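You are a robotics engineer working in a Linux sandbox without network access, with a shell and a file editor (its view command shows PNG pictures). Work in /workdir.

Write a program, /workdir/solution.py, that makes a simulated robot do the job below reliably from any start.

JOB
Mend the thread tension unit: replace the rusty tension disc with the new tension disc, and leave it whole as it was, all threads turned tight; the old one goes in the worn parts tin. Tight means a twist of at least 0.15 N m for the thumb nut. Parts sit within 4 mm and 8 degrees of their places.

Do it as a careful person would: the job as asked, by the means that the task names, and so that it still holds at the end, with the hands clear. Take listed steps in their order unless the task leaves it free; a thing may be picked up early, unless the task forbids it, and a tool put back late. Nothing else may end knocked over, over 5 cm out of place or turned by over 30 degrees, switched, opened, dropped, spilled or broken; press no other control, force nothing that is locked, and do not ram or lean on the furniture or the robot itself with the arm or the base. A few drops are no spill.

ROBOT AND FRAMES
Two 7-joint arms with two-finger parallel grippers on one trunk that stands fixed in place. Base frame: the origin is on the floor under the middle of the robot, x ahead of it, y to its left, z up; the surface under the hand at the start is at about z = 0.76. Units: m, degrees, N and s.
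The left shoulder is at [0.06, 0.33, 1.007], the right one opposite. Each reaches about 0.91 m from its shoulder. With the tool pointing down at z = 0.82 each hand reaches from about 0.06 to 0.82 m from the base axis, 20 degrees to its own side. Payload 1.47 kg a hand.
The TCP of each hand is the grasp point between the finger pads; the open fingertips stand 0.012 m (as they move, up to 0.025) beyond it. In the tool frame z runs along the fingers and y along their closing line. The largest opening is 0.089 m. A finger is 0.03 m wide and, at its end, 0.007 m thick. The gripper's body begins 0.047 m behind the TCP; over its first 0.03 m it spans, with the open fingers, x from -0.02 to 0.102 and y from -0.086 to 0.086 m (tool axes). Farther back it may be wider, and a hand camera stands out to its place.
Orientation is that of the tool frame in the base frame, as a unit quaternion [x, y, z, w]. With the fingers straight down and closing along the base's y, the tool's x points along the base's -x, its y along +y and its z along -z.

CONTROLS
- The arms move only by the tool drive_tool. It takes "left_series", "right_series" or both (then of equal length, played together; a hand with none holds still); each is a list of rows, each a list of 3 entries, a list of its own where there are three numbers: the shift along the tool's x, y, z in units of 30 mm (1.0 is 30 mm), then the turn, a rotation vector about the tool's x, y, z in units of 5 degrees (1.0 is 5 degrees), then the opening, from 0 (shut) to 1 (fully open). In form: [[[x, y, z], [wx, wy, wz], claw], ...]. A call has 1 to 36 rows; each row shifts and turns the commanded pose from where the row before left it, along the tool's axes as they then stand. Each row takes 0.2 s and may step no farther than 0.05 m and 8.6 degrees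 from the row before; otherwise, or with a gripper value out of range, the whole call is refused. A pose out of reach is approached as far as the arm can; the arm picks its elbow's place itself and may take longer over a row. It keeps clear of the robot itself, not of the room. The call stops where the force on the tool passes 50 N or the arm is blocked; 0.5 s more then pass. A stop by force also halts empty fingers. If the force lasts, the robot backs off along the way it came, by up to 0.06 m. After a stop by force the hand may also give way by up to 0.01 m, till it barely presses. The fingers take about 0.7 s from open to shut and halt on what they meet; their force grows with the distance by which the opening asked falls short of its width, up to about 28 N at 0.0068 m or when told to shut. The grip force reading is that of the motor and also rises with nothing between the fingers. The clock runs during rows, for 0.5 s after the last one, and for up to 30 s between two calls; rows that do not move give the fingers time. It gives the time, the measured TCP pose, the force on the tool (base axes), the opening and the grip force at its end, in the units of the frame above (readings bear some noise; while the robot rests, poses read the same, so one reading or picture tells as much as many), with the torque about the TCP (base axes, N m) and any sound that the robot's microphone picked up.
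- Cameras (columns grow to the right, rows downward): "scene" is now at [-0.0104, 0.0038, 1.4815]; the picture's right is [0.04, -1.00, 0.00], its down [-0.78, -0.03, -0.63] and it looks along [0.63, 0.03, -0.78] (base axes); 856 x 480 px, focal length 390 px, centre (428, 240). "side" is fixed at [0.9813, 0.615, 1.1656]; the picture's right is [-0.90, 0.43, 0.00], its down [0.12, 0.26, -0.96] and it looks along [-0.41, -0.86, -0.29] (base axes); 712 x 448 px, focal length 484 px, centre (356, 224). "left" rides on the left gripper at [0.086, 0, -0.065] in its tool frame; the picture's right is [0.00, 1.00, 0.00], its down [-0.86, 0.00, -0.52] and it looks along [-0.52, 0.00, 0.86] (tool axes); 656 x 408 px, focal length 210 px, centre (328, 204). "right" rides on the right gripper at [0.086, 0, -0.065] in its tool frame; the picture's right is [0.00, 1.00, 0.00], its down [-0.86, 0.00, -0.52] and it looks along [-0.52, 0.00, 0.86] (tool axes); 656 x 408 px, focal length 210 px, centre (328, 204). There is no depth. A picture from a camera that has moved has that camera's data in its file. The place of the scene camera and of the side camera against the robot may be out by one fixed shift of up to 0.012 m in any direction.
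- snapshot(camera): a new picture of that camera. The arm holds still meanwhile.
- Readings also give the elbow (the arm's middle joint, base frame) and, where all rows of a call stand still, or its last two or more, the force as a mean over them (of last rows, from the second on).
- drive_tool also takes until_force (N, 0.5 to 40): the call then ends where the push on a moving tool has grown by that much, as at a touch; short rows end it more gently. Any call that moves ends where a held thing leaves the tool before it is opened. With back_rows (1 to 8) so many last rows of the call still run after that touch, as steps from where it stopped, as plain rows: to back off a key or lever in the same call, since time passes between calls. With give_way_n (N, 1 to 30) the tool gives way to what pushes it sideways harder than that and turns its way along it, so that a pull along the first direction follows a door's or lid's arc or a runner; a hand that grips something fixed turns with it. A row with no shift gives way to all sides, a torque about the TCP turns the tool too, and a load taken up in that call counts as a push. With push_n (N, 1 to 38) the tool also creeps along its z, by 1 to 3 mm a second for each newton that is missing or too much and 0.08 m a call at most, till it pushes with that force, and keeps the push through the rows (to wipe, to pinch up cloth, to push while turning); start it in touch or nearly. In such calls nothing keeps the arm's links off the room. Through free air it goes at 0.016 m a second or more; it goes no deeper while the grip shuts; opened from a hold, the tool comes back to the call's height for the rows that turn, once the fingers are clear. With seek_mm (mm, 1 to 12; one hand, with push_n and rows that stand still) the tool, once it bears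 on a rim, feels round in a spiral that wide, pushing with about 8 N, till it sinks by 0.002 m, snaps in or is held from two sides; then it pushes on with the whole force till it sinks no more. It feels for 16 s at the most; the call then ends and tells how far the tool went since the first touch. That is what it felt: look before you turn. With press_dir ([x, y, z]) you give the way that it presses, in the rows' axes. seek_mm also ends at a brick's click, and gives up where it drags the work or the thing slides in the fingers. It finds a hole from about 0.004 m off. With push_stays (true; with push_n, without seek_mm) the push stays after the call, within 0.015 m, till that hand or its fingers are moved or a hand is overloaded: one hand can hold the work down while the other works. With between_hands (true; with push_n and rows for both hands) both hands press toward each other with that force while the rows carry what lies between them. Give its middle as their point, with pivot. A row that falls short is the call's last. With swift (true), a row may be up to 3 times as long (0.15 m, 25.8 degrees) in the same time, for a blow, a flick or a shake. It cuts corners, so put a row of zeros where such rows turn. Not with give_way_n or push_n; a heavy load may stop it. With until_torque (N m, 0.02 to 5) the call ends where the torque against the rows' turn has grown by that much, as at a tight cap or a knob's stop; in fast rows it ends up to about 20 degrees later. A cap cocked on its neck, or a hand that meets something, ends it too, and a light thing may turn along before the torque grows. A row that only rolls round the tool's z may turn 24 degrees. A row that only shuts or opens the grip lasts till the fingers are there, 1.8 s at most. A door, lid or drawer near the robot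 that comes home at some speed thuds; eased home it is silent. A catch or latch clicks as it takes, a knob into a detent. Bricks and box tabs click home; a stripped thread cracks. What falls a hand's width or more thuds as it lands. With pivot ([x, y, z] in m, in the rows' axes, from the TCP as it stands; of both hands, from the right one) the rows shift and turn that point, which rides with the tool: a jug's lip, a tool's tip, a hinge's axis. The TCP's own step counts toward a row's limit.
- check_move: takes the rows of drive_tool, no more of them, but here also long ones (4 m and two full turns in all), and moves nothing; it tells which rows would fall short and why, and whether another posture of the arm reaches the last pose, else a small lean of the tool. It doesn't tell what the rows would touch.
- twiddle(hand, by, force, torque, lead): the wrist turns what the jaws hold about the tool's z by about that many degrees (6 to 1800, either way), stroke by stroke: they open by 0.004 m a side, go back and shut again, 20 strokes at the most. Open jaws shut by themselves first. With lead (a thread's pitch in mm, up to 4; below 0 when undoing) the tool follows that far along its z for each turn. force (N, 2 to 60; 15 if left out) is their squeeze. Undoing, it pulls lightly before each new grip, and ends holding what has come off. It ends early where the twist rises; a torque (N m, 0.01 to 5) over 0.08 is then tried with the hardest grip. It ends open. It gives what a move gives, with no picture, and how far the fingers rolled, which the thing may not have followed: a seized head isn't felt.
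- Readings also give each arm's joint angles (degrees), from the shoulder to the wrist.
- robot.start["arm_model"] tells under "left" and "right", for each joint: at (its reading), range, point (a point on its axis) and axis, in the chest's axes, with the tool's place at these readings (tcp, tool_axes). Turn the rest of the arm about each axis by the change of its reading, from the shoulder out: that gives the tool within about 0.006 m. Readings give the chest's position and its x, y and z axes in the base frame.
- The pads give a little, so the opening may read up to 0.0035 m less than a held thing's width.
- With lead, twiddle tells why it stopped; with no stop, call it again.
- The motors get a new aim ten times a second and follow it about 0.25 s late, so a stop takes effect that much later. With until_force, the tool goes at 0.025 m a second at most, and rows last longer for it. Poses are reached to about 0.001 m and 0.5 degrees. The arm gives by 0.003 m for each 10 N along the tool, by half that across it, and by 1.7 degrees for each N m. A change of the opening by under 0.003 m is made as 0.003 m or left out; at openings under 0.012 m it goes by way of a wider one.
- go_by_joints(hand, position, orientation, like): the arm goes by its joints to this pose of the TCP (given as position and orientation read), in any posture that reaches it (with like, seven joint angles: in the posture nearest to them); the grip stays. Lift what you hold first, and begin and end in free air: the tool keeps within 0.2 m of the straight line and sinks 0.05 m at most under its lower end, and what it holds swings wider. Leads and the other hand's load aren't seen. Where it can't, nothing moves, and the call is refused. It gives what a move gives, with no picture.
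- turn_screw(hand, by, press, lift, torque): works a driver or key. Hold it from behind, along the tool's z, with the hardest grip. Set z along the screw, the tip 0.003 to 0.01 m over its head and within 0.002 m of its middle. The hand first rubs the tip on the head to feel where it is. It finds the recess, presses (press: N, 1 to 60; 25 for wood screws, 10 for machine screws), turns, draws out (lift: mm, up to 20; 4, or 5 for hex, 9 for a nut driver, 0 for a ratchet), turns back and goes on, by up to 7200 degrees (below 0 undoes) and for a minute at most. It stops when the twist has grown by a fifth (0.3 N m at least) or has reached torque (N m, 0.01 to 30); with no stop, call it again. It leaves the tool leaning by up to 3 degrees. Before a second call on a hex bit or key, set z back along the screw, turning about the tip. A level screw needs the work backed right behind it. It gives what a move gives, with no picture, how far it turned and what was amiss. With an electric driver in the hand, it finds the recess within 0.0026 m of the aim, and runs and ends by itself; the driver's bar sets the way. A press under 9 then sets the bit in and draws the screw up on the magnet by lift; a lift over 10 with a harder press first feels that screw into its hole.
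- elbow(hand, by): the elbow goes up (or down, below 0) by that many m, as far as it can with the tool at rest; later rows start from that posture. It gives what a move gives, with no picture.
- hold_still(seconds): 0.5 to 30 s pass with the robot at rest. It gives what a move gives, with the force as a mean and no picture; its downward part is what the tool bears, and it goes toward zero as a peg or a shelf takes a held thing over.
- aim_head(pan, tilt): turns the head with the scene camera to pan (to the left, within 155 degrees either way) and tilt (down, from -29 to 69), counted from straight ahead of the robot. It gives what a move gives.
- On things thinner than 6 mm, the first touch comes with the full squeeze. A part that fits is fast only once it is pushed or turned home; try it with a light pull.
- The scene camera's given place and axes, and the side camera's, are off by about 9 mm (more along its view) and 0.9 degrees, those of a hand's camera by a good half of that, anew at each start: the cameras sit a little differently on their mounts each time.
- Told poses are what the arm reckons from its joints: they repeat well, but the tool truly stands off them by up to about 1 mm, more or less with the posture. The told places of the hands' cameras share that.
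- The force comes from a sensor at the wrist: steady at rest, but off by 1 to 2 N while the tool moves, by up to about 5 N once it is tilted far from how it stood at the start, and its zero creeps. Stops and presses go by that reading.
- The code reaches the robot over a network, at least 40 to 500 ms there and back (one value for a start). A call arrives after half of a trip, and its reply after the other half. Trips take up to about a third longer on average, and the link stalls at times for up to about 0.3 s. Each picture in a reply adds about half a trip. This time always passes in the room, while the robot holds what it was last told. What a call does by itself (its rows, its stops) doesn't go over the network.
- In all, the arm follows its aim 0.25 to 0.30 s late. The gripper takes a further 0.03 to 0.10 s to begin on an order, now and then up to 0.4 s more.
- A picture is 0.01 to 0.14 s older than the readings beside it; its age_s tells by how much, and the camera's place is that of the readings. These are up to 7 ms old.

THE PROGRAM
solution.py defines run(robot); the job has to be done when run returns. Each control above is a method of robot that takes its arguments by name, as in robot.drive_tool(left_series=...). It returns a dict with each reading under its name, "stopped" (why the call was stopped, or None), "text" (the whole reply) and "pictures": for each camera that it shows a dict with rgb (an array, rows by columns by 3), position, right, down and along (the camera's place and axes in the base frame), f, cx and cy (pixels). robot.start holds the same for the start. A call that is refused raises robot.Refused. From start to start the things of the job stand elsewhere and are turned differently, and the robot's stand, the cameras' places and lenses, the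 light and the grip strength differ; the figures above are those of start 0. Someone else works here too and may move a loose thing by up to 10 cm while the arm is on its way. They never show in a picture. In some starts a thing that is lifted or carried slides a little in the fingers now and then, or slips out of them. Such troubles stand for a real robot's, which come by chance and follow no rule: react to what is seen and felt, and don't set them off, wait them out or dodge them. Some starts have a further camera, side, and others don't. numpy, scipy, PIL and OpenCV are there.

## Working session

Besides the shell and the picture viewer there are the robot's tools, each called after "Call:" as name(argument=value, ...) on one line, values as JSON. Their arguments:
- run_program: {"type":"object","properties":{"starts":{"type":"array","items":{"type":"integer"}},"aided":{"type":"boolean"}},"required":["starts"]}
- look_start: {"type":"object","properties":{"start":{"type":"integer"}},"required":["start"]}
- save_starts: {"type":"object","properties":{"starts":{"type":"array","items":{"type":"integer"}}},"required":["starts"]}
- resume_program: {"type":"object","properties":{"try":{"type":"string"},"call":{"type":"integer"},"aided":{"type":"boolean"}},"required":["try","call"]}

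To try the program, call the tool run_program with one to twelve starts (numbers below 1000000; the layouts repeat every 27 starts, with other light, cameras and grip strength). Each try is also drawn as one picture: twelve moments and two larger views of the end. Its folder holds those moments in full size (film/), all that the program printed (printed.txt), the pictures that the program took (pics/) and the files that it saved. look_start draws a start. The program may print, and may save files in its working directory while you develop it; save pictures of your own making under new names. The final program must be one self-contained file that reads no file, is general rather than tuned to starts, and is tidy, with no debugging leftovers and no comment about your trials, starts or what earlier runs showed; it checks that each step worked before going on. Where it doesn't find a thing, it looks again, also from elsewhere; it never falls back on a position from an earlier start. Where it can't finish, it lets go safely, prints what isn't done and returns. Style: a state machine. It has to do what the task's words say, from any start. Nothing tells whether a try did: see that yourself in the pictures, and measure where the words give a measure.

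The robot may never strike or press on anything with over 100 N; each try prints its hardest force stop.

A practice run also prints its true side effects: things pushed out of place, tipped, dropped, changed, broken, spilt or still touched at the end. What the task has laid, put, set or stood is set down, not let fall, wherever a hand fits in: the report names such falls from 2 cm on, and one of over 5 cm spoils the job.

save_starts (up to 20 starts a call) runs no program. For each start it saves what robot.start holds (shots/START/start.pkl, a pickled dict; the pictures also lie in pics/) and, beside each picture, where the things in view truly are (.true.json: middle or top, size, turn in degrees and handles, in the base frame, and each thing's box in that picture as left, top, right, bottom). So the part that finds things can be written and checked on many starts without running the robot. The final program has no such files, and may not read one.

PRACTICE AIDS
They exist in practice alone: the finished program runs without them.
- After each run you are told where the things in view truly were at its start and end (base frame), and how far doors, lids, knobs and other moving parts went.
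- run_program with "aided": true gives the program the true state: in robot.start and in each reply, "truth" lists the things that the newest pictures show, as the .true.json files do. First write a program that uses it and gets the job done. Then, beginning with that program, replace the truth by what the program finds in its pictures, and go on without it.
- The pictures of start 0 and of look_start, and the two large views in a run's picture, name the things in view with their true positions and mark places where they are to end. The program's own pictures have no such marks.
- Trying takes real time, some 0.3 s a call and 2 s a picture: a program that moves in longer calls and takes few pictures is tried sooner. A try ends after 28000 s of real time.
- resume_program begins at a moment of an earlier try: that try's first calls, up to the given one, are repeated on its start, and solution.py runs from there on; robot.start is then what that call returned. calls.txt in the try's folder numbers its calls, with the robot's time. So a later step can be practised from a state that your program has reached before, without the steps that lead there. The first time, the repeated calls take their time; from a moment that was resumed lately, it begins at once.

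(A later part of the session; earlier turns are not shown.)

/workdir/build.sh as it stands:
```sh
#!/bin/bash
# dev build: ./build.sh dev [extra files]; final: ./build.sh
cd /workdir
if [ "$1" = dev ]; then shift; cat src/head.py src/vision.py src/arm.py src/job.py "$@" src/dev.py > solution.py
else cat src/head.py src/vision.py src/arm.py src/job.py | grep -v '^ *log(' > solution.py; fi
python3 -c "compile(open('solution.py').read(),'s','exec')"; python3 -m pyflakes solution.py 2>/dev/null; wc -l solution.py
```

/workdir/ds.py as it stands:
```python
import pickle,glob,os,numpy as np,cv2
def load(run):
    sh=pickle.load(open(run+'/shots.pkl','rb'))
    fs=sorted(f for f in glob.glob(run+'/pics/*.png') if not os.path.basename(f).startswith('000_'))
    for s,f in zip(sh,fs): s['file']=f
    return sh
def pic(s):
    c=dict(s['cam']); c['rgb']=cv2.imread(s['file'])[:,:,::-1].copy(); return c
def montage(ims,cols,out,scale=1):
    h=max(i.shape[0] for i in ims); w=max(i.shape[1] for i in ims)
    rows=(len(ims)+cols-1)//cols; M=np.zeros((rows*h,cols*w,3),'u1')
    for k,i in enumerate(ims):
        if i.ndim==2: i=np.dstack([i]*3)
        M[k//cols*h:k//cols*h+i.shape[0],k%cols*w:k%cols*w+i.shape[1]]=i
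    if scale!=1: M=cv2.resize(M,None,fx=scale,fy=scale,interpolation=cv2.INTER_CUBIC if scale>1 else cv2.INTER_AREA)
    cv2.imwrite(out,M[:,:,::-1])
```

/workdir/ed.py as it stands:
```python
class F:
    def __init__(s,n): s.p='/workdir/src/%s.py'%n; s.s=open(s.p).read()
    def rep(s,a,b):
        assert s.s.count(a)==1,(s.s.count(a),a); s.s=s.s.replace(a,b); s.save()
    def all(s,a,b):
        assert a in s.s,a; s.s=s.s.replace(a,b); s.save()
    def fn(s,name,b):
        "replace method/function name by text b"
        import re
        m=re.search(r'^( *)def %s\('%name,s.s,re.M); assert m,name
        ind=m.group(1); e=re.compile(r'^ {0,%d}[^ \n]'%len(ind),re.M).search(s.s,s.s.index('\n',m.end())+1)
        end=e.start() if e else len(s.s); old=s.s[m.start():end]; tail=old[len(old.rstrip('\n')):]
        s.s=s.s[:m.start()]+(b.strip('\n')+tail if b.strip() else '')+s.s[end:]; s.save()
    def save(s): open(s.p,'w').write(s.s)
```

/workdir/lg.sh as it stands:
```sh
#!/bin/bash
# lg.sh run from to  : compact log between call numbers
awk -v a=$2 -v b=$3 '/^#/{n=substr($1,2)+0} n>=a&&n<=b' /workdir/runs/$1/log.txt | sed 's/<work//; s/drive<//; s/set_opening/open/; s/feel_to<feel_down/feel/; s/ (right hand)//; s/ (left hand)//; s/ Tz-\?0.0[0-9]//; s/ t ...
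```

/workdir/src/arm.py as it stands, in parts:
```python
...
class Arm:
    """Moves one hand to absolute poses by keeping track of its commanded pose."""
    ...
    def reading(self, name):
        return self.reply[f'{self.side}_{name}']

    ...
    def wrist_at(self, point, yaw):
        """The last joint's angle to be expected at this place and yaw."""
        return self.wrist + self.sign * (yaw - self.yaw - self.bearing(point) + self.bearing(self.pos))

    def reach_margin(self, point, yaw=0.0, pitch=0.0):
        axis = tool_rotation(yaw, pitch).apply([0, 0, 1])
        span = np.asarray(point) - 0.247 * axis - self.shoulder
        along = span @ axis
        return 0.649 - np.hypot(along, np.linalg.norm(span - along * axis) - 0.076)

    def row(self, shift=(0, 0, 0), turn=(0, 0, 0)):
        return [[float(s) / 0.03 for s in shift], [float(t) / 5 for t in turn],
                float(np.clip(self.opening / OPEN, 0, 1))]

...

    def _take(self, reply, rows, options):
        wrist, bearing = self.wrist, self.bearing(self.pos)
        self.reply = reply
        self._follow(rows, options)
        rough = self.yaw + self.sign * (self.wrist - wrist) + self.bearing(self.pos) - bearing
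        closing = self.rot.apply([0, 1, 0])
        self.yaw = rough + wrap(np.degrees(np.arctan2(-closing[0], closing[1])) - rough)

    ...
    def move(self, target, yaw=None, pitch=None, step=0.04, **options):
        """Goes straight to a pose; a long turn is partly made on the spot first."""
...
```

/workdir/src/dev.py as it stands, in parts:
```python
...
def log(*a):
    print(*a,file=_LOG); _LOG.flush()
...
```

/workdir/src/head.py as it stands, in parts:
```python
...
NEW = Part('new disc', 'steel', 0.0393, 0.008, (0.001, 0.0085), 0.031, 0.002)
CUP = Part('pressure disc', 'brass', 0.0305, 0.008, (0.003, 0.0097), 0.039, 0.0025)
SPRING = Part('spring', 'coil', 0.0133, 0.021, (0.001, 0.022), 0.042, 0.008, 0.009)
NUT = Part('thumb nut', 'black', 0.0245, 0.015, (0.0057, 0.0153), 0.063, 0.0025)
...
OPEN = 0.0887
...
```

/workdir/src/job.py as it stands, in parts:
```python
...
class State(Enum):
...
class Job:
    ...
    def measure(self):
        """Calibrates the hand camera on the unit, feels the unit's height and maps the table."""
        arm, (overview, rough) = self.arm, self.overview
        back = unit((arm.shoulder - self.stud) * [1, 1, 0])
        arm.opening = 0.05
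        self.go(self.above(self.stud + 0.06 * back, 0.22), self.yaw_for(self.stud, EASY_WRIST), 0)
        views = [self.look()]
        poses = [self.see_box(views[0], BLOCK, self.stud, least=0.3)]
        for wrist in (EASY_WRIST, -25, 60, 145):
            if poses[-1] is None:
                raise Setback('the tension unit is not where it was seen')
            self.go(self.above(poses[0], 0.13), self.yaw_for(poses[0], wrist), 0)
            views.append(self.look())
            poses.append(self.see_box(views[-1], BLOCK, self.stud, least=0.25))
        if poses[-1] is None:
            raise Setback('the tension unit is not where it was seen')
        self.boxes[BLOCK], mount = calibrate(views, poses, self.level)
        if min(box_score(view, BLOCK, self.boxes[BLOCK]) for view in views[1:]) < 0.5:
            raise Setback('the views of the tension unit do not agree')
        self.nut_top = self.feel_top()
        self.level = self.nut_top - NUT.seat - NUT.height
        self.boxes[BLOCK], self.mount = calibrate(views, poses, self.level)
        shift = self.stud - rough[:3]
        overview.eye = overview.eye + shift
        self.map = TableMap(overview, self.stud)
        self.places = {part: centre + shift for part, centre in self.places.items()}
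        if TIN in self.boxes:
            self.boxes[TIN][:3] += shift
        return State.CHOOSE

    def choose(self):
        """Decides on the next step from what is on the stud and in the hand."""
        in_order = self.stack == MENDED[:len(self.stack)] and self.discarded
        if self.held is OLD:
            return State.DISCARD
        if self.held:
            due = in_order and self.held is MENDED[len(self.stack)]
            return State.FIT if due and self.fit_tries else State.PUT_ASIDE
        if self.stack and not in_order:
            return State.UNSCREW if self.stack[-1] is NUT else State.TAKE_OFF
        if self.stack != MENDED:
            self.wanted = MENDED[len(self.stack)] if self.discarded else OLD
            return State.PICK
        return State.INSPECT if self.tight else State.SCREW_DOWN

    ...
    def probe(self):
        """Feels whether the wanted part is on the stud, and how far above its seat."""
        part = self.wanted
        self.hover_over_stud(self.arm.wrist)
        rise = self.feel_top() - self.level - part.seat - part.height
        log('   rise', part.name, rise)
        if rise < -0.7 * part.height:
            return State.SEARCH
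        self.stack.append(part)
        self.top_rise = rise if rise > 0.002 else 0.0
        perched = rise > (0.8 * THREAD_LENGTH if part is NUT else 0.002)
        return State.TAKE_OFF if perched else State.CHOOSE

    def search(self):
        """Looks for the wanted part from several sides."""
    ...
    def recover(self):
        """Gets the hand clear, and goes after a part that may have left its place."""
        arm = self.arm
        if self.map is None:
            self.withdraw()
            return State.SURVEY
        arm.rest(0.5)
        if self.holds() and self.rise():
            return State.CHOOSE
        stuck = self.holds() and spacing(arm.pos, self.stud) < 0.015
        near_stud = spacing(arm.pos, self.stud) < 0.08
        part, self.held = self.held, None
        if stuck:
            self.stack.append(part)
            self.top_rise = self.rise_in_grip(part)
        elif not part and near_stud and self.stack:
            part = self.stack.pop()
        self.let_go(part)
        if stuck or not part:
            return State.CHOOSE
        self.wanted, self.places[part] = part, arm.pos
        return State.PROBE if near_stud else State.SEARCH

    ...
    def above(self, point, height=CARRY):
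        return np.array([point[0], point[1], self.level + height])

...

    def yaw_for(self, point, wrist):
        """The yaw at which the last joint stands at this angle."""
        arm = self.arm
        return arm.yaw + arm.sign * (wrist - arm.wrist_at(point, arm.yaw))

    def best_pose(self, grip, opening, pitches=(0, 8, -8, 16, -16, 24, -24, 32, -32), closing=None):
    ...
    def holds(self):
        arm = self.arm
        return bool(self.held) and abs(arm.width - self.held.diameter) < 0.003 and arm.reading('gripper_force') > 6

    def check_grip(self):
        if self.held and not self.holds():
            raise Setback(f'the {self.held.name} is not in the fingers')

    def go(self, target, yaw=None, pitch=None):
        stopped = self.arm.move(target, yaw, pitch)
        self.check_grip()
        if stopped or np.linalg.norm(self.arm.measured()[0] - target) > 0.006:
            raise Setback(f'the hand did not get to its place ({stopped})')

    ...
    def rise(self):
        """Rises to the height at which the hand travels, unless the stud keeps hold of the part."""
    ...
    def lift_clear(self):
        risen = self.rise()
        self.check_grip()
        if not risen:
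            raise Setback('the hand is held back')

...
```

```bash
cd /workdir; cat > e3.py <<'EOF'
from ed import F
a=F('arm')
a.rep('''    def _take(self, reply, rows, options):''','''    def raise_elbow(self):
        """Goes high over the table and takes the posture that leaves the shoulder most room to turn."""
        self.move(np.append(self.pos[:2], self.shoulder[2] + 0.07), pitch=0)
        ready = self.shoulder + [0.49, 0, 0.07]
        self.move(ready, self.yaw_for(ready, np.clip(self.wrist, -120, 120)), 0)
        with suppress(self.robot.Refused):
            self._take(self.robot.go_by_joints(hand=self.side, position=ready.tolist(),
                                               orientation=self.rot.as_quat().tolist(),
                                               like=[0, 13, 0, 100, 0, 70, self.wrist]), [], {})

    def _take(self, reply, rows, options):''')
a.rep('''    def reach_margin(self''','''    def yaw_for(self, point, wrist):
        """The yaw at which the last joint stands at this angle."""
        return self.yaw + self.sign * (wrist - self.wrist_at(point, self.yaw))

    def reach_margin(self''')
j=F('job')
j.fn('yaw_for','')
j.all('self.yaw_for(','self.arm.yaw_for(')
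j.rep("        arm.opening = 0.05\n        self.go(self.above(self.stud + 0.06","        arm.opening = 0.05\n        arm.raise_elbow()\n        self.go(self.above(self.stud + 0.06")
j.rep("if rise < -0.7 * part.height:","if rise < -0.2 * part.height:")
j.rep('''        if self.holds() and self.rise():
            return State.CHOOSE
''','''        if self.holds() and self.rise():
            return State.CHOOSE
''')
j.rep('''        in_order = self.stack ==''','''        if abs(self.arm.reading('joint angles')[0]) > 165:
            self.lift_clear()
            self.arm.raise_elbow()
            self.check_grip()
        in_order = self.stack ==''')
EOF
python3 e3.py; python3 - <<'EOF'
import re
s=open('/workdir/src/job.py').read()
# use the local name where there is one
out=[]; 
for m in re.split(r'(?=\n    def )',s):
    if re.search(r'\n        arm(,[^=\n]*)? = self\.arm',m): m=m.replace('self.arm.yaw_for','arm.yaw_for')
    out.append(m)
open('/workdir/src/job.py','w').write(''.join(out))
EOF
cat > src/drop_test.py <<'EOF'

MOST_SETBACKS=40
DROP_P=0.13
_drive=Arm.drive
_rng=None
def _dropping(self,rows,**o):
    global _rng
    if _rng is None: _rng=np.random.default_rng(int(abs(sum(self.robot.start['right_position']))*1e4)+DROP_SEED)
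    shift=np.linalg.norm(np.sum([r[0] for r in rows],axis=0))*0.03 if rows else 0
    turn=abs(np.sum([r[1][2] for r in rows]))*5 if rows else 0
    held=self.reading('gripper_force')>10 and 0.012<self.width<0.043 and self.opening<0.01
    name=[p for p in (NEW,CUP,SPRING,NUT) if abs(p.diameter-self.width)<0.003]
    if held and name and 'push_n' not in o and (shift>0.02 or turn>30 and self.pos[2]>0.868) and len(rows)<=36 and _rng.random()<DROP_P*DROP_W.get(name[0].name,1):
        k=_rng.integers(len(rows)); claw=(self.width+0.003)/OPEN
        rows=[[r[0],r[1],claw if i>=k else r[2]] for i,r in enumerate((rows+[self.row()]*2)[:k+2])]
        log('   INJECT',name[0].name,k)
        _drive(self,rows,**o); _drive(self,[self.row()]*4)
        return 'the held thing left the tool'
    return _drive(self,rows,**o)
Arm.drive=_dropping
DROP_SEED=1
DROP_W={'spring':1.5,'new disc':0.8}
EOF
./build.sh dev src/drop_test.py; grep -n "yaw_for" src/job.py | cut -c1-150
```

```text
1320 solution.py
95:        self.go(self.above(self.stud + 0.06 * back, 0.22), arm.yaw_for(self.stud, EASY_WRIST), 0)
101:            self.go(self.above(poses[0], 0.13), arm.yaw_for(poses[0], wrist), 0)
427:            self.travel(place, arm.yaw_for(place, np.clip(wrap(wrist), -150, 150)))
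519:            span = sorted(arm.yaw_for(spot, wrist) for wrist in (-160, 160))
531:            self.travel(self.above(before, CARRY + 0.002), self.arm.yaw_for(before, np.clip(wrist, -150, 150)))
```

Call:
run_program(starts=[26,0,1,2,4,6,8,16], aided=true)

```text
start 26: the program ran to its end; ended at 276 s after 138 calls; force stops 0; side effects: none; picture: runs/019_start26/film.png
truly, at the start (base frame, m): tension block middle [0.655, -0.083, 0.796], turned -112.0 degrees; new tension disc middle [0.546, -0.044, 0.764], turned 161.0 degrees; brass pressure disc middle [0.655, -0.083, 0.803], turned -112.0 degrees; tension spring middle [0.655, -0.083, 0.812], turned -112.0 degrees; thumb nut middle [0.655, -0.083, 0.83], turned -112.0 degrees; rusty tension disc middle [0.655, -0.083, 0.795], turned -112.0 degrees; worn parts tin top [0.597, 0.063, 0.764], turned 2.0 degrees; worn parts tin middle [0.597, 0.063, 0.771], turned 2.0 degrees; felt offcut middle [0.688, 0.19, 0.765], turned -20.0 degrees; scrap tray middle [0.7, 0.19, 0.775], turned -90.0 degrees; felt offcut middle [0.712, 0.156, 0.765], turned 50.0 degrees; felt offcut middle [0.715, 0.224, 0.765], turned -90.0 degrees
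truly, at the end (base frame, m): tension block middle [0.654, -0.083, 0.796], turned -112.0 degrees; new tension disc middle [0.546, -0.044, 0.764], turned 161.0 degrees; brass pressure disc middle [0.654, -0.269, 0.764], turned -110.0 degrees; tension spring middle [0.697, -0.206, 0.77], turned -100.0 degrees; thumb nut middle [0.622, -0.2, 0.767], turned -65.0 degrees; rusty tension disc middle [0.639, -0.045, 0.784], turned -120.0 degrees; worn parts tin top [0.597, 0.063, 0.764], turned 2.0 degrees; worn parts tin middle [0.597, 0.063, 0.771], turned 2.0 degrees; stitch length dial middle [0.894, -0.149, 0.978], turned to -20.0 degrees (shut -60.0, open 60.0); stitch pattern dial middle [0.894, -0.149, 0.895], turned to -60.0 degrees (shut -60.0, open 60.0); felt offcut middle [0.712, 0.156, 0.765], turned 50.0 degrees; power switch middle [0.855, -0.139, 0.796], slid to 0.0 (shut 0.0, open 0.022); felt offcut middle [0.688, 0.19, 0.765], turned -20.0 degrees; scrap tray middle [0.7, 0.19, 0.775], turned -90.0 degrees; bobbin winder lever middle [0.937, -0.108, 1.043], slid to -0.0 (shut 0.0, open 0.02); reverse button middle [0.9, 0.117, 0.978], slid to -0.0 (shut 0.0, open 0.003)
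truly, parts that move: stitch length dial turns from -60 (shut) to 60 (open) degrees: -20 at the start, -20 to -20 on the way, -20 at the end; stitch pattern dial turns from -60 (shut) to 60 (open) degrees: -60 at the start, -60 to -60 on the way, -60 at the end; bobbin winder shaft turns from 0 (shut) to 360 (open) degrees: 0 at the start, 0 to 0 on the way, 0 at the end; handwheel turns from 0 (shut) to 360 (open) degrees: -0 at the start, -0 to -0 on the way, -0 at the end; bobbin winder lever slides from 0 (shut) to 20 (open) mm: -0 at the start, -0 to -0 on the way, -0 at the end; power switch slides from 0 (shut) to 22 (open) mm: 0 at the start, 0 to 0 on the way, 0 at the end; accessory drawer slides from 0 (shut) to 65 (open) mm: 0 at the start, 0 to 0 on the way, 0 at the end; bobbin cover slides from 0 (shut) to 34 (open) mm: 0 at the start, 0 to 0 on the way, 0 at the end
DISCARD: the rusty disc is not in the fingers
Stopped: the rusty disc is nowhere to be seen. Not done: put the rusty disc in the tin, fit the new disc, fit the pressure disc, fit the spring, fit the thumb nut, tighten the thumb nut.

start 0: the program ran to its end; ended at 319 s after 212 calls; force stops 0; side effects: none; picture: runs/019_start0/film.png
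truly, at the start (base frame, m): tension block middle [0.588, -0.108, 0.796], turned -106.0 degrees; new tension disc middle [0.687, -0.087, 0.764], turned -167.0 degrees; brass pressure disc middle [0.588, -0.108, 0.803], turned -106.0 degrees; tension spring middle [0.588, -0.108, 0.812], turned -106.0 degrees; thumb nut middle [0.588, -0.108, 0.83], turned -106.0 degrees; rusty tension disc middle [0.588, -0.108, 0.795], turned -106.0 degrees; worn parts tin top [0.524, 0.05, 0.764], turned -59.0 degrees; worn parts tin middle [0.524, 0.05, 0.771], turned -59.0 degrees; felt offcut middle [0.638, 0.09, 0.765], turned -20.0 degrees; scrap tray middle [0.65, 0.09, 0.775], turned -90.0 degrees; felt offcut middle [0.665, 0.124, 0.765], turned -90.0 degrees; felt offcut middle [0.662, 0.056, 0.765], turned 50.0 degrees; reverse button middle [0.85, 0.017, 0.978], slid to -0.0 (shut 0.0, open 0.003); start stop button middle [0.85, 0.017, 0.942], slid to -0.0 (shut 0.0, open 0.003); stitch length dial middle [0.844, -0.249, 0.978], turned to -20.0 degrees (shut -60.0, open 60.0); bobbin cover middle [0.823, 0.01, 0.829], slid to 0.0 (shut 0.0, open 0.034)
truly, at the end (base frame, m): tension block middle [0.586, -0.108, 0.796], turned -106.0 degrees; new tension disc middle [0.687, -0.087, 0.764], turned -167.0 degrees; brass pressure disc middle [0.626, -0.135, 0.776], turned -85.0 degrees; tension spring middle [0.633, -0.23, 0.77], turned -100.0 degrees; thumb nut middle [0.553, -0.225, 0.767], turned -59.0 degrees; rusty tension disc middle [0.586, -0.108, 0.795], turned -110.0 degrees; worn parts tin top [0.524, 0.05, 0.764], turned -59.0 degrees; worn parts tin middle [0.524, 0.05, 0.771], turned -59.0 degrees; felt offcut middle [0.662, 0.056, 0.765], turned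 50.0 degrees; speed slider middle [0.845, -0.1, 0.983], slid to 0.0 (shut 0.0, open 0.04); felt offcut middle [0.638, 0.09, 0.765], turned -20.0 degrees; scrap tray middle [0.65, 0.09, 0.775], turned -90.0 degrees; power switch middle [0.805, -0.239, 0.796], slid to 0.0 (shut 0.0, open 0.022); felt offcut middle [0.665, 0.124, 0.765], turned -90.0 degrees; reverse button middle [0.85, 0.017, 0.978], slid to -0.0 (shut 0.0, open 0.003); start stop button middle [0.85, 0.017, 0.942], slid to -0.0 (shut 0.0, open 0.003)
truly, parts that move: reverse button slides from 0 (shut) to 3 (open) mm: -0 at the start, -0 to -0 on the way, -0 at the end; start stop button slides from 0 (shut) to 3 (open) mm: -0 at the start, -0 to -0 on the way, -0 at the end; stitch length dial turns from -60 (shut) to 60 (open) degrees: -20 at the start, -20 to -20 on the way, -20 at the end; bobbin cover slides from 0 (shut) to 34 (open) mm: 0 at the start, 0 to 0 on the way, 0 at the end; stitch pattern dial turns from -60 (shut) to 60 (open) degrees: -60 at the start, -60 to -60 on the way, -60 at the end; power switch slides from 0 (shut) to 22 (open) mm: 0 at the start, 0 to 0 on the way, 0 at the end; speed slider slides from 0 (shut) to 40 (open) mm: 0 at the start, 0 to 0 on the way, 0 at the end; bobbin winder shaft turns from 0 (shut) to 360 (open) degrees: 0 at the start, 0 to 0 on the way, 0 at the end
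TAKE_OFF: the rusty disc clings to the pressure disc
TAKE_OFF: the rusty disc clings to the pressure disc
PUT_ASIDE: the pressure disc is not in the fingers
Stopped: the pressure disc is nowhere to be seen. Not done: put the rusty disc in the tin, fit the new disc, fit the pressure disc, fit the spring, fit the thumb nut, tighten the thumb nut.

start 1: the program ran to its end; ended at 524 s after 331 calls; force stops 0; side effects: none; picture: runs/019_start1/film.png
truly, at the start (base frame, m): tension block middle [0.644, -0.074, 0.796], turned -134.0 degrees; new tension disc middle [0.538, -0.223, 0.764], turned -114.0 degrees; brass pressure disc middle [0.644, -0.074, 0.803], turned -134.0 degrees; tension spring middle [0.644, -0.074, 0.812], turned -134.0 degrees; thumb nut middle [0.644, -0.074, 0.83], turned -134.0 degrees; rusty tension disc middle [0.644, -0.074, 0.795], turned -134.0 degrees; worn parts tin top [0.506, 0.06, 0.764], turned -77.0 degrees; worn parts tin middle [0.506, 0.06, 0.771], turned -77.0 degrees; felt offcut middle [0.638, 0.09, 0.765], turned -20.0 degrees; scrap tray middle [0.65, 0.09, 0.775], turned -90.0 degrees; felt offcut middle [0.662, 0.056, 0.765], turned 50.0 degrees; felt offcut middle [0.665, 0.124, 0.765], turned -90.0 degrees
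truly, at the end (base frame, m): tension block middle [0.643, -0.074, 0.796], turned -134.0 degrees; new tension disc middle [0.643, -0.074, 0.795], turned -136.0 degrees; brass pressure disc middle [0.644, -0.074, 0.803], turned -142.0 degrees; tension spring middle [0.643, -0.074, 0.812], turned -137.0 degrees; thumb nut middle [0.643, -0.074, 0.83], turned -48.0 degrees; rusty tension disc middle [0.508, 0.061, 0.768], turned -89.0 degrees; worn parts tin top [0.506, 0.06, 0.764], turned -77.0 degrees; worn parts tin middle [0.506, 0.06, 0.771], turned -77.0 degrees; speed slider middle [0.845, -0.1, 0.983], slid to 0.0 (shut 0.0, open 0.04); felt offcut middle [0.662, 0.056, 0.765], turned 50.0 degrees; stitch length dial middle [0.844, -0.249, 0.978], turned to -20.0 degrees (shut -60.0, open 60.0); felt offcut middle [0.638, 0.09, 0.765], turned -20.0 degrees; scrap tray middle [0.65, 0.09, 0.775], turned -90.0 degrees; reverse button middle [0.85, 0.017, 0.978], slid to -0.0 (shut 0.0, open 0.003); start stop button middle [0.85, 0.017, 0.942], slid to -0.0 (shut 0.0, open 0.003); stitch pattern dial middle [0.844, -0.249, 0.895], turned to -60.0 degrees (shut -60.0, open 60.0)
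truly, parts that move: stitch length dial turns from -60 (shut) to 60 (open) degrees: -20 at the start, -20 to -20 on the way, -20 at the end; bobbin winder shaft turns from 0 (shut) to 360 (open) degrees: 0 at the start, 0 to 0 on the way, 0 at the end; stitch pattern dial turns from -60 (shut) to 60 (open) degrees: -60 at the start, -60 to -60 on the way, -60 at the end; bobbin winder lever slides from 0 (shut) to 20 (open) mm: -0 at the start, -0 to -0 on the way, -0 at the end; handwheel turns from 0 (shut) to 360 (open) degrees: -0 at the start, -0 to -0 on the way, -0 at the end; speed slider slides from 0 (shut) to 40 (open) mm: 0 at the start, 0 to 0 on the way, 0 at the end; power switch slides from 0 (shut) to 22 (open) mm: 0 at the start, 0 to 0 on the way, 0 at the end; reverse button slides from 0 (shut) to 3 (open) mm: -0 at the start, -0 to -0 on the way, -0 at the end
PUT_ASIDE: the thumb nut is not in the fingers
TAKE_OFF: the hand is held back
TAKE_OFF: the rusty disc clings to the pressure disc
TAKE_OFF: the pressure disc is not in the fingers
DISCARD: the rusty disc is not in the fingers
PICK: the rusty disc is not in the fingers
The tension unit is mended.

start 2: the program ran to its end; ended at 638 s after 338 calls; force stops 0; side effects: none; picture: runs/019_start2/film.png
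truly, at the start (base frame, m): tension block middle [0.713, -0.122, 0.796], turned -127.0 degrees; new tension disc middle [0.601, -0.213, 0.764], turned 129.0 degrees; brass pressure disc middle [0.713, -0.123, 0.803], turned -127.0 degrees; tension spring middle [0.713, -0.123, 0.812], turned -127.0 degrees; thumb nut middle [0.713, -0.122, 0.83], turned -127.0 degrees; rusty tension disc middle [0.713, -0.123, 0.795], turned -127.0 degrees; worn parts tin top [0.583, -0.013, 0.764], turned 67.0 degrees; worn parts tin middle [0.583, -0.013, 0.771], turned 67.0 degrees; stitch length dial middle [0.894, -0.199, 0.978], turned to -20.0 degrees (shut -60.0, open 60.0); felt patch middle [0.82, -0.365, 0.761], turned -85.0 degrees; stitch pattern dial middle [0.894, -0.199, 0.895], turned to -60.0 degrees (shut -60.0, open 60.0); felt offcut middle [0.688, 0.14, 0.765], turned -20.0 degrees; scrap tray middle [0.7, 0.14, 0.775], turned -90.0 degrees; felt offcut middle [0.712, 0.106, 0.765], turned 50.0 degrees; power switch middle [0.855, -0.189, 0.796], slid to 0.0 (shut 0.0, open 0.022); lint roller middle [0.869, -0.454, 0.785], turned 1.0 degrees
truly, at the end (base frame, m): tension block middle [0.711, -0.123, 0.796], turned -131.0 degrees; new tension disc middle [0.711, -0.123, 0.795], turned 110.0 degrees; brass pressure disc middle [0.711, -0.123, 0.803], turned 125.0 degrees; tension spring middle [0.723, -0.121, 0.814], turned -146.0 degrees; thumb nut middle [0.711, -0.123, 0.83], turned -43.0 degrees; rusty tension disc middle [0.584, -0.013, 0.768], turned -100.0 degrees; worn parts tin top [0.583, -0.013, 0.764], turned 67.0 degrees; worn parts tin middle [0.583, -0.013, 0.771], turned 67.0 degrees; stitch length dial middle [0.894, -0.199, 0.978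], turned to -20.0 degrees (shut -60.0, open 60.0); speed slider middle [0.895, -0.05, 0.983], slid to 0.0 (shut 0.0, open 0.04); stitch pattern dial middle [0.894, -0.199, 0.895], turned to -60.0 degrees (shut -60.0, open 60.0); power switch middle [0.855, -0.189, 0.796], slid to 0.0 (shut 0.0, open 0.022); bobbin winder lever middle [0.937, -0.158, 1.043], slid to -0.0 (shut 0.0, open 0.02); bobbin winder shaft middle [0.945, -0.21, 1.039], turned to 0.0 degrees (shut 0.0, open 360.0); reverse button middle [0.9, 0.067, 0.978], slid to -0.0 (shut 0.0, open 0.003); presser foot lever middle [0.92, 0.013, 0.909], turned to -0.0 degrees (shut 0.0, open 55.0)
truly, parts that move: stitch length dial turns from -60 (shut) to 60 (open) degrees: -20 at the start, -20 to -20 on the way, -20 at the end; stitch pattern dial turns from -60 (shut) to 60 (open) degrees: -60 at the start, -60 to -60 on the way, -60 at the end; power switch slides from 0 (shut) to 22 (open) mm: 0 at the start, 0 to 0 on the way, 0 at the end; handwheel turns from 0 (shut) to 360 (open) degrees: -0 at the start, -0 to -0 on the way, -0 at the end; bobbin winder shaft turns from 0 (shut) to 360 (open) degrees: 0 at the start, 0 to 0 on the way, 0 at the end; bobbin winder lever slides from 0 (shut) to 20 (open) mm: -0 at the start, -0 to -0 on the way, -0 at the end; speed slider slides from 0 (shut) to 40 (open) mm: 0 at the start, 0 to 0 on the way, 0 at the end; presser foot lever turns from 0 (shut) to 55 (open) degrees: -0 at the start, -0 to -0 on the way, -0 at the end
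PUT_ASIDE: the spring is not in the fingers
PICK: the new disc is not in the fingers
FIT: the pressure disc is not in the fingers
FIT: the pressure disc is not in the fingers
FIT: the spring is not in the fingers
FIT: the spring does not go over the stud
FIT: the spring is not in the fingers
The tension unit is mended.

start 4: the program ran to its end; ended at 432 s after 243 calls; force stops 0; side effects: none; picture: runs/019_start4/film.png
truly, at the start (base frame, m): tension block middle [0.71, 0.08, 0.796], turned -96.0 degrees; new tension disc middle [0.593, 0.071, 0.764], turned -24.0 degrees; brass pressure disc middle [0.71, 0.08, 0.803], turned -96.0 degrees; tension spring middle [0.71, 0.08, 0.812], turned -96.0 degrees; thumb nut middle [0.71, 0.08, 0.83], turned -96.0 degrees; rusty tension disc middle [0.71, 0.08, 0.795], turned -96.0 degrees; worn parts tin top [0.552, 0.184, 0.764], turned -96.0 degrees; worn parts tin middle [0.552, 0.184, 0.771], turned -96.0 degrees; felt offcut middle [0.688, 0.24, 0.765], turned -20.0 degrees; scrap tray middle [0.7, 0.24, 0.775], turned -90.0 degrees; felt offcut middle [0.715, 0.274, 0.765], turned -90.0 degrees; felt offcut middle [0.712, 0.206, 0.765], turned 50.0 degrees
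truly, at the end (base frame, m): tension block middle [0.711, 0.079, 0.796], turned -96.0 degrees; new tension disc middle [0.711, 0.08, 0.795], turned -2.0 degrees; brass pressure disc middle [0.711, 0.08, 0.803], turned -46.0 degrees; tension spring middle [0.71, 0.078, 0.812], turned -96.0 degrees; thumb nut middle [0.711, 0.079, 0.83], turned 132.0 degrees; rusty tension disc middle [0.553, 0.183, 0.768], turned -118.0 degrees; worn parts tin top [0.552, 0.184, 0.764], turned -96.0 degrees; worn parts tin middle [0.552, 0.184, 0.771], turned -96.0 degrees; felt offcut middle [0.712, 0.206, 0.765], turned 50.0 degrees; felt offcut middle [0.688, 0.24, 0.765], turned -20.0 degrees; scrap tray middle [0.7, 0.24, 0.775], turned -90.0 degrees; speed slider middle [0.895, 0.05, 0.983], slid to 0.0 (shut 0.0, open 0.04); felt offcut middle [0.715, 0.274, 0.765], turned -90.0 degrees; bobbin cover middle [0.873, 0.16, 0.829], slid to 0.0 (shut 0.0, open 0.034); presser foot lever middle [0.92, 0.112, 0.909], turned to -0.0 degrees (shut 0.0, open 55.0); needle bar middle [0.945, 0.159, 0.902], slid to 0.0001 (shut 0.0, open 0.028)
truly, parts that move: reverse button slides from 0 (shut) to 3 (open) mm: -0 at the start, -0 to -0 on the way, -0 at the end; start stop button slides from 0 (shut) to 3 (open) mm: -0 at the start, -0 to -0 on the way, -0 at the end; bobbin cover slides from 0 (shut) to 34 (open) mm: 0 at the start, 0 to 0 on the way, 0 at the end; speed slider slides from 0 (shut) to 40 (open) mm: 0 at the start, 0 to 0 on the way, 0 at the end; accessory drawer slides from 0 (shut) to 65 (open) mm: 0 at the start, 0 to 0 on the way, 0 at the end; presser foot lever turns from 0 (shut) to 55 (open) degrees: -0 at the start, -0 to -0 on the way, -0 at the end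; power switch slides from 0 (shut) to 22 (open) mm: 0 at the start, 0 to 0 on the way, 0 at the end; stitch pattern dial turns from -60 (shut) to 60 (open) degrees: -60 at the start, -60 to -60 on the way, -60 at the end
PUT_ASIDE: the pressure disc is not in the fingers
PICK: the pressure disc is not in the fingers
PICK: the pressure disc is not in the fingers
The tension unit is mended.

start 6: the program ran to its end; ended at 202 s after 131 calls; force stops 0; side effects: none; picture: runs/019_start6/film.png
truly, at the start (base frame, m): tension block middle [0.703, -0.281, 0.796], turned -43.0 degrees; new tension disc middle [0.723, -0.102, 0.764], turned -34.0 degrees; brass pressure disc middle [0.703, -0.281, 0.803], turned -43.0 degrees; tension spring middle [0.703, -0.281, 0.812], turned -43.0 degrees; thumb nut middle [0.703, -0.281, 0.83], turned -43.0 degrees; rusty tension disc middle [0.703, -0.281, 0.795], turned -43.0 degrees; worn parts tin top [0.567, 0.031, 0.764], turned -61.0 degrees; worn parts tin middle [0.567, 0.031, 0.771], turned -61.0 degrees; felt offcut middle [0.688, 0.09, 0.765], turned -20.0 degrees; scrap tray middle [0.7, 0.09, 0.775], turned -90.0 degrees; felt offcut middle [0.712, 0.056, 0.765], turned 50.0 degrees; felt offcut middle [0.715, 0.124, 0.765], turned -90.0 degrees; felt patch middle [0.82, -0.415, 0.761], turned -85.0 degrees
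truly, at the end (base frame, m): tension block middle [0.702, -0.28, 0.796], turned -44.0 degrees; new tension disc middle [0.723, -0.102, 0.764], turned -34.0 degrees; brass pressure disc middle [0.702, -0.28, 0.803], turned -44.0 degrees; tension spring middle [0.66, -0.219, 0.767], turned 96.0 degrees; thumb nut middle [0.619, -0.356, 0.767], turned 34.0 degrees; rusty tension disc middle [0.702, -0.28, 0.795], turned -44.0 degrees; worn parts tin top [0.567, 0.031, 0.764], turned -61.0 degrees; stitch length dial middle [0.894, -0.249, 0.978], turned to -20.0 degrees (shut -60.0, open 60.0); stitch pattern dial middle [0.894, -0.249, 0.895], turned to -60.0 degrees (shut -60.0, open 60.0); bobbin winder shaft middle [0.945, -0.26, 1.039], turned to 0.0 degrees (shut 0.0, open 360.0); bobbin winder lever middle [0.937, -0.208, 1.043], slid to -0.0 (shut 0.0, open 0.02); speed slider middle [0.895, -0.1, 0.983], slid to 0.0 (shut 0.0, open 0.04); handwheel middle [0.955, -0.319, 0.975], turned to -0.0 degrees (shut 0.0, open 360.0); felt patch middle [0.82, -0.415, 0.761], turned -85.0 degrees; sewing machine middle [0.95, -0.12, 0.927], turned -90.0 degrees; lint roller middle [0.869, -0.504, 0.785], turned 1.0 degrees
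truly, parts that move: stitch length dial turns from -60 (shut) to 60 (open) degrees: -20 at the start, -20 to -20 on the way, -20 at the end; stitch pattern dial turns from -60 (shut) to 60 (open) degrees: -60 at the start, -60 to -60 on the way, -60 at the end; bobbin winder shaft turns from 0 (shut) to 360 (open) degrees: 0 at the start, 0 to 0 on the way, 0 at the end; bobbin winder lever slides from 0 (shut) to 20 (open) mm: -0 at the start, -0 to -0 on the way, -0 at the end; handwheel turns from 0 (shut) to 360 (open) degrees: -0 at the start, -0 to -0 on the way, -0 at the end; power switch slides from 0 (shut) to 22 (open) mm: 0 at the start, 0 to 0 on the way, 0 at the end; speed slider slides from 0 (shut) to 40 (open) mm: 0 at the start, 0 to 0 on the way, 0 at the end; accessory drawer slides from 0 (shut) to 65 (open) mm: 0 at the start, 0 to 0 on the way, 0 at the end
PUT_ASIDE: the thumb nut is not in the fingers
TAKE_OFF: the hand is held back
PUT_ASIDE: the spring is not in the fingers
Stopped: the spring is nowhere to be seen. Not done: put the rusty disc in the tin, fit the new disc, fit the pressure disc, fit the spring, fit the thumb nut, tighten the thumb nut.

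start 8: the program ran to its end; ended at 137 s after 74 calls; force stops 0; side effects: tu nut on the floor; picture: runs/019_start8/film.png
truly, at the start (base frame, m): tension block middle [0.582, -0.112, 0.796], turned -100.0 degrees; new tension disc middle [0.692, 0.076, 0.764], turned -31.0 degrees; brass pressure disc middle [0.582, -0.112, 0.803], turned -100.0 degrees; tension spring middle [0.582, -0.112, 0.812], turned -100.0 degrees; thumb nut middle [0.582, -0.112, 0.83], turned -100.0 degrees; rusty tension disc middle [0.582, -0.112, 0.795], turned -100.0 degrees; worn parts tin top [0.579, 0.215, 0.764], turned -91.0 degrees; worn parts tin middle [0.579, 0.215, 0.771], turned -91.0 degrees
truly, at the end (base frame, m): tension block middle [0.582, -0.112, 0.796], turned -100.0 degrees; new tension disc middle [0.692, 0.076, 0.764], turned -31.0 degrees; brass pressure disc middle [0.582, -0.112, 0.803], turned -100.0 degrees; tension spring middle [0.582, -0.112, 0.812], turned -100.0 degrees; thumb nut middle [0.967, -0.827, 0.013], turned -57.0 degrees; rusty tension disc middle [0.582, -0.112, 0.795], turned -100.0 degrees; worn parts tin top [0.579, 0.215, 0.764], turned -91.0 degrees; worn parts tin middle [0.579, 0.215, 0.771], turned -91.0 degrees; felt offcut middle [0.712, 0.156, 0.765], turned 50.0 degrees; felt offcut middle [0.688, 0.19, 0.765], turned -20.0 degrees; scrap tray middle [0.7, 0.19, 0.775], turned -90.0 degrees; speed slider middle [0.895, 0.0, 0.983], slid to 0.0 (shut 0.0, open 0.04); stitch length dial middle [0.894, -0.149, 0.978], turned to -20.0 degrees (shut -60.0, open 60.0); felt offcut middle [0.715, 0.224, 0.765], turned -90.0 degrees
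truly, parts that move: reverse button slides from 0 (shut) to 3 (open) mm: -0 at the start, -0 to -0 on the way, -0 at the end; start stop button slides from 0 (shut) to 3 (open) mm: -0 at the start, -0 to -0 on the way, -0 at the end; speed slider slides from 0 (shut) to 40 (open) mm: 0 at the start, 0 to 0 on the way, 0 at the end; stitch length dial turns from -60 (shut) to 60 (open) degrees: -20 at the start, -20 to -20 on the way, -20 at the end; power switch slides from 0 (shut) to 22 (open) mm: 0 at the start, 0 to 0 on the way, 0 at the end; stitch pattern dial turns from -60 (shut) to 60 (open) degrees: -60 at the start, -60 to -60 on the way, -60 at the end; accessory drawer slides from 0 (shut) to 65 (open) mm: 0 at the start, 0 to 0 on the way, 0 at the end; bobbin cover slides from 0 (shut) to 34 (open) mm: 0 at the start, 0 to 0 on the way, 0 at the end
PUT_ASIDE: the thumb nut is not in the fingers
Stopped: the thumb nut is nowhere to be seen. Not done: put the rusty disc in the tin, fit the new disc, fit the pressure disc, fit the spring, fit the thumb nut, tighten the thumb nut.

start 16: the program ran to its end; ended at 273 s after 162 calls; force stops 0; side effects: none; picture: runs/019_start16/film.png
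truly, at the start (base frame, m): tension block middle [0.73, -0.166, 0.796], turned -76.0 degrees; new tension disc middle [0.622, -0.297, 0.764], turned 152.0 degrees; brass pressure disc middle [0.73, -0.166, 0.803], turned -76.0 degrees; tension spring middle [0.73, -0.166, 0.812], turned -76.0 degrees; thumb nut middle [0.73, -0.166, 0.83], turned -76.0 degrees; rusty tension disc middle [0.73, -0.166, 0.795], turned -76.0 degrees; worn parts tin top [0.594, 0.036, 0.764], turned -89.0 degrees; worn parts tin middle [0.594, 0.036, 0.771], turned -89.0 degrees
truly, at the end (base frame, m): tension block middle [0.73, -0.165, 0.796], turned -76.0 degrees; new tension disc middle [0.622, -0.297, 0.764], turned 152.0 degrees; brass pressure disc middle [0.709, -0.128, 0.784], turned -69.0 degrees; tension spring middle [0.716, -0.289, 0.77], turned -94.0 degrees; thumb nut middle [0.622, -0.207, 0.767], turned -26.0 degrees; rusty tension disc middle [0.73, -0.165, 0.795], turned -76.0 degrees; worn parts tin top [0.594, 0.036, 0.764], turned -89.0 degrees; worn parts tin middle [0.594, 0.036, 0.771], turned -89.0 degrees; felt offcut middle [0.762, 0.006, 0.765], turned 50.0 degrees; felt offcut middle [0.738, 0.04, 0.765], turned -20.0 degrees; scrap tray middle [0.75, 0.04, 0.775], turned -90.0 degrees; stitch length dial middle [0.944, -0.299, 0.978], turned to -20.0 degrees (shut -60.0, open 60.0); felt offcut middle [0.765, 0.074, 0.765], turned -90.0 degrees; start stop button middle [0.95, -0.033, 0.942], slid to -0.0 (shut 0.0, open 0.003); stitch pattern dial middle [0.944, -0.299, 0.895], turned to -60.0 degrees (shut -60.0, open 60.0); presser foot lever middle [0.97, -0.088, 0.909], turned to -0.0 degrees (shut 0.0, open 55.0)
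truly, parts that move: stitch length dial turns from -60 (shut) to 60 (open) degrees: -20 at the start, -20 to -20 on the way, -20 at the end; stitch pattern dial turns from -60 (shut) to 60 (open) degrees: -60 at the start, -60 to -60 on the way, -60 at the end; bobbin winder lever slides from 0 (shut) to 20 (open) mm: -0 at the start, -0 to -0 on the way, -0 at the end; bobbin winder shaft turns from 0 (shut) to 360 (open) degrees: 0 at the start, 0 to 0 on the way, 0 at the end; reverse button slides from 0 (shut) to 3 (open) mm: -0 at the start, -0 to -0 on the way, -0 at the end; start stop button slides from 0 (shut) to 3 (open) mm: -0 at the start, -0 to -0 on the way, -0 at the end; presser foot lever turns from 0 (shut) to 55 (open) degrees: -0 at the start, -0 to -0 on the way, -0 at the end; bobbin cover slides from 0 (shut) to 34 (open) mm: 0 at the start, 0 to 0 on the way, 0 at the end
PUT_ASIDE: the thumb nut is not in the fingers
TAKE_OFF: the spring is not in the fingers
PUT_ASIDE: something is under the spring
PUT_ASIDE: the pressure disc is not in the fingers
Stopped: the pressure disc is nowhere to be seen. Not done: put the rusty disc in the tin, fit the new disc, fit the pressure disc, fit the spring, fit the thumb nut, tighten the thumb nut.
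```

```bash
cd /workdir; cat > drops.py <<'EOF'
import re,sys
for d in sys.argv[1:]:
    L=open(d+'/log.txt').read().split('\n'); blk=None
    for i,l in enumerate(L):
        m=re.search(r'blk\[(-?\d+), (-?\d+)',l)
        if m: blk=(int(m.group(1)),int(m.group(2)))
        if 'INJECT' in l or 'left the tool' in l and 'INJECT' not in ''.join(L[i-3:i]):
            st={}
            seg=L[i:i+7]; pos=None; tag=''
            for x in seg:
                mm=re.match(r'#(\d+) \d+s (\S+) [lr] \[([^\]]*)\]',x)
                if mm and pos is None: pos=[round(float(v)) for v in mm.group(3).split(',')]; tag=mm.group(1)+' '+'<'.join(mm.group(2).split('<')[2:])
                for k,a,b,c,y,t in re.findall(r'(\w{3})\[(-?\d+), (-?\d+), (-?\d+)\] y(-?\d+) t(\d+)',x):
                    if k not in('blk','tin'): st[k]=(int(a),int(b),int(c),int(t))
            name=l.split()[1] if 'INJECT' in l else 'REAL'
            key={'thumb':['nut'],'spring':['spr'],'pressure':['cup'],'new':['old','new']}.get(name,list(st))
            print(d[9:],name,tag,'tcp-blk',(pos[0]-blk[0],pos[1]-blk[1],pos[2]),[(k,v[0]-blk[0],v[1]-blk[1],v[2],'t%d'%v[3]) for k,v in st.items() if k in key])
EOF
python3 drops.py runs/019_*
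```

```text
start0 REAL 189 move<go<travel tcp-blk (0, -148, 874) [('cup', 40, -27, 776, 't91'), ('nut', -33, -117, 767, 't0')]Traceback (most recent call last):
  File "/workdir/drops.py", line 17, in <module>
    print(d[9:],name,tag,'tcp-blk',(pos[0]-blk[0],pos[1]-blk[1],pos[2]),[(k,v[0]-blk[0],v[1]-blk[1],v[2],'t%d'%v[3]) for k,v in st.items() if k in key])
                                           ~~~^^^
TypeError: 'NoneType' object is not subscriptable
```

```bash
cd /workdir; grep -c INJECT runs/019_*/log.txt; n=$(grep -m1 "rest<recover" runs/019_start0/log.txt | cut -d' ' -f1 | tr -d '#'); ./lg.sh 019_start0 68 76 200;  ./lg.sh 019_start0 168 190 200 | grep -v "snap\|rest<shed"
```

```text
runs/019_start0/log.txt:0
runs/019_start1/log.txt:4
runs/019_start16/log.txt:5
runs/019_start2/log.txt:4
runs/019_start26/log.txt:2
runs/019_start4/log.txt:3
runs/019_start6/log.txt:2
runs/019_start8/log.txt:1
#68 125s _dropping<open<let_go<put_aside r [632.0, -229.7, 792.0] ln-0.1,0.1 yw-30 j-127 F[0.1, 0.2, 0.0] w25.3/0  spr[633, -230, 770] y-100
#69 127s _dropping<lift<rise<lift_clear r [631.9, -230.1, 873.2] ln-0.1,0.3 yw-30 j-130 F[0.0, 0.2, -0.2] w25.3/0  
#70 129s _dropping<move<go<travel r [586.4, -108.3, 875.3] ln-0.0,-0.1 yw-37 j-110 F[0.0, 0.0, 0.1] w42.0/0  
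#71 snap 10 right look<hover_over_stud<take_off 
   box tension block [ 0.5855 -0.1074  0.7605  1.2787] 0.8724062647654242
#72 133s _dropping<feel_to<descend<take_off r [585.9, -106.9, 827.3] ln-0.2,-0.2 yw-36 j-108 F[0.0, 0.1, 0.2] w42.0/0  
#73 136s _dropping<open<take_off r [585.9, -107.0, 827.3] ln-0.2,-0.2 yw-37 j-108 F[0.1, 0.1, 0.2] w31.2/28  cup[587, -107, 803] y-107 old[587, -107, 795] y-107
#74 137s _dropping<lift<shed_old_disc<take_off r [585.8, -106.8, 837.5] ln-0.2,-0.2 yw-37 j-108 F[0.1, 0.0, -0.7] w31.2/28  cup[586, -107, 813] y-107 old[586, -107, 805] y-107
#75 snap 11 right look<shed_old_disc<take_off 
#76 139s rest<shed_old_disc<take_off r [585.8, -106.8, 837.3] ln-0.2,-0.2 yw-37 j-108 F[-0.1, 0.2, -0.6] w31.2/28  
#171 258s _dropping<feel<shed_old_disc r [585.2, -107.5, 827.2] ln0.1,0.2 yw-36 j-108 F[0.0, 0.4, 0.1] w31.2/28  cup[586, -108, 803] y-109
#172 259s rest<recover r [585.3, -107.5, 827.6] ln0.1,0.2 yw-36 j-108 F[-0.2, 0.5, 0.1] w31.2/28  cup[586, -108, 804] y-109
#173 260s _dropping<open<let_go<recover r [585.3, -107.5, 827.6] ln0.1,0.2 yw-36 j-108 F[-0.1, 0.3, 0.2] w43.2/0  cup[586, -108, 803] y-109
#174 261s _dropping<lift<rise<lift_clear r [585.3, -107.5, 873.5] ln0.1,0.2 yw-36 j-110 F[-0.2, 0.1, 0.0] w43.2/0  
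#175 262s _dropping<move<go<travel r [585.4, -107.3, 875.9] ln0.1,0.2 yw-36 j-110 F[-0.2, 0.3, 0.2] w43.2/0  
   box tension block [ 0.5858 -0.1076  0.7605  1.2782] 0.8754543224059663
#177 264s _dropping<move<go<feel_top r [585.2, -107.5, 879.6] ln0.1,0.2 yw-36 j-110 F[-0.2, 0.2, 0.1] w11.2/0  
#178 265s _dropping<open<feel_top<probe r [585.2, -107.5, 879.6] ln0.1,0.2 yw-36 j-110 F[-0.3, 0.3, 0.2] w11.2/0  
#179 268s _dropping<feel<feel_top r [586.1, -107.7, 832.8] ln0.1,0.2 yw-36 j-109 F[-0.5, 0.1, 0.8] w11.2/0 STOP 14: force cup[587, -108, 803] y-109
#180 269s _dropping<feel<feel_top r [586.1, -107.6, 832.8] ln0.1,0.2 yw-36 j-109 F[-0.1, 0.2, 0.5] w11.2/0 STOP 2: force 
#181 270s _dropping<lift<feel_top<probe r [585.4, -107.7, 874.2] ln0.1,0.2 yw-36 j-110 F[-0.2, 0.0, 0.3] w11.2/0  
   rise pressure disc 0.00010000000000003062
#182 271s _dropping<move<go<travel r [585.8, -107.5, 875.0] ln0.1,0.2 yw-36 j-110 F[-0.2, 0.1, 0.2] w42.0/0  
   box tension block [ 0.5857 -0.1077  0.7605  1.2781] 0.8656290263006307
#184 275s _dropping<feel_to<descend<take_off r [585.8, -107.8, 827.3] ln0.1,0.2 yw-36 j-108 F[-0.3, 0.3, 0.5] w42.0/0  
#185 277s _dropping<open<take_off r [585.7, -107.6, 827.4] ln0.0,-0.3 yw-36 j-108 F[-0.4, 0.2, 0.2] w31.2/28  cup[586, -108, 803] y-110
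#186 278s _dropping<lift<shed_old_disc<take_off r [585.5, -107.4, 837.3] ln0.0,-0.3 yw-36 j-108 F[-0.1, 0.2, -0.1] w31.2/28  cup[586, -108, 813] y-110 old[586, -108, 795] y-110
#188 281s _dropping<lift<rise<lift_clear r [585.9, -107.6, 873.9] ln0.1,-0.1 yw-36 j-110 F[0.0, 0.3, -0.2] w31.2/28  cup[587, -108, 850] y-110
#189 282s _dropping<move<go<travel r [586.4, -256.4, 873.6] ln0.2,-0.1 yw-39 j-124 F[-0.3, 0.1, 0.0] w0.0/21 STOP 5: the held thing left the tool cup[622, -149, 776] y-81 t76 nut[553, -225, 767] y-59
#190 284s rest<recover r [586.4, -256.1, 873.6] ln0.2,-0.1 yw-39 j-124 F[-0.3, 0.3, 0.2] w0.0/22  cup[626, -135, 776] y-85 t91
```

```bash
cd /workdir; ./lg.sh 019_start0 74 172 200 | grep "old\[" | cut -c1-200; grep -h "shed_old" runs/01[6789]*/log.txt | grep -c snap; for d in runs/01[6789]*; do echo -n "$(grep 'snap.*shed_old' $d/log.txt | wc -l) "; done; echo; cat vz.py
```

```text
#74 137s _dropping<lift<shed_old_disc<take_off r [585.8, -106.8, 837.5] ln-0.2,-0.2 yw-37 j-108 F[0.1, 0.0, -0.7] w31.2/28  cup[586, -107, 813] y-107 old[586, -107, 805] y-107
#78 142s rest<shed_old_disc<take_off r [585.8, -106.8, 837.4] ln-0.2,-0.2 yw-37 j-108 F[-0.1, 0.2, -0.4] w31.2/28  cup[586, -108, 813] y-107 old[586, -108, 795] y-110
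#123 198s _dropping<feel<feel_top r [585.6, -107.1, 832.9] ln-0.1,-0.2 yw-37 j-108 F[-0.4, 0.1, 0.8] w11.2/0 STOP 14: force old[587, -108, 795] y-110
119
2 4 2 5 2 2 2 2 2 1 4 4 1 2 1 4 1 1 1 3 41 22 1 4 4 1 0 0 
import sys,time; sys.path.insert(0,'/workdir')
from ds import *
exec(open('/workdir/src/head.py').read()+open('/workdir/src/vision.py').read())
K={'nut':NUT,'cup':CUP,'old':OLD,'new':NEW,'spr':SPRING}
def draw(v,outs,c,r=70,sc=3,txt=''):
    uv=v.project(np.array(c)); o=np.round(uv).astype(int)
    im=cv2.resize(cv2.getRectSubPix(v.picture['rgb'],(2*r+1,2*r+1),(float(o[0]),float(o[1]))),None,fx=sc,fy=sc,interpolation=cv2.INTER_CUBIC)
    for P in outs:
        for p in (v.project(P)-o+r+0.5)*sc-0.5: cv2.circle(im,tuple(np.round(p*8).astype(int)),6,(0,255,0),-1,cv2.LINE_AA,3)
    cv2.putText(im,txt,(3,14),0,0.45,(255,255,0))
    return im
def paint(v):
    o=np.zeros(v.shade.shape+(3,))
    for k,c in dict(blue=(0,80,255),red=(255,0,0),rust=(255,120,0),brass=(255,255,0),steel=(200,200,200),black=(0,130,0)).items(): o+=v.colour(k)[...,None]*c
    return np.clip(o,0,255).astype('u1')

def tip_length(width): return np.sqrt(0.055 ** 2 - ((width - 0.018) / 2) ** 2) - 0.0297
def tips(x):
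    l=x['last']; side=x['camera']; w=l[side+'_gripper_width']
    R=Rotation.from_quat(l[side+'_orientation'])
    return np.array([R.apply([[xx,sg*w/2,tip_length(w)] for xx in(-0.009,0.009)])+l[side+'_position'] for sg in(1,-1)])
```

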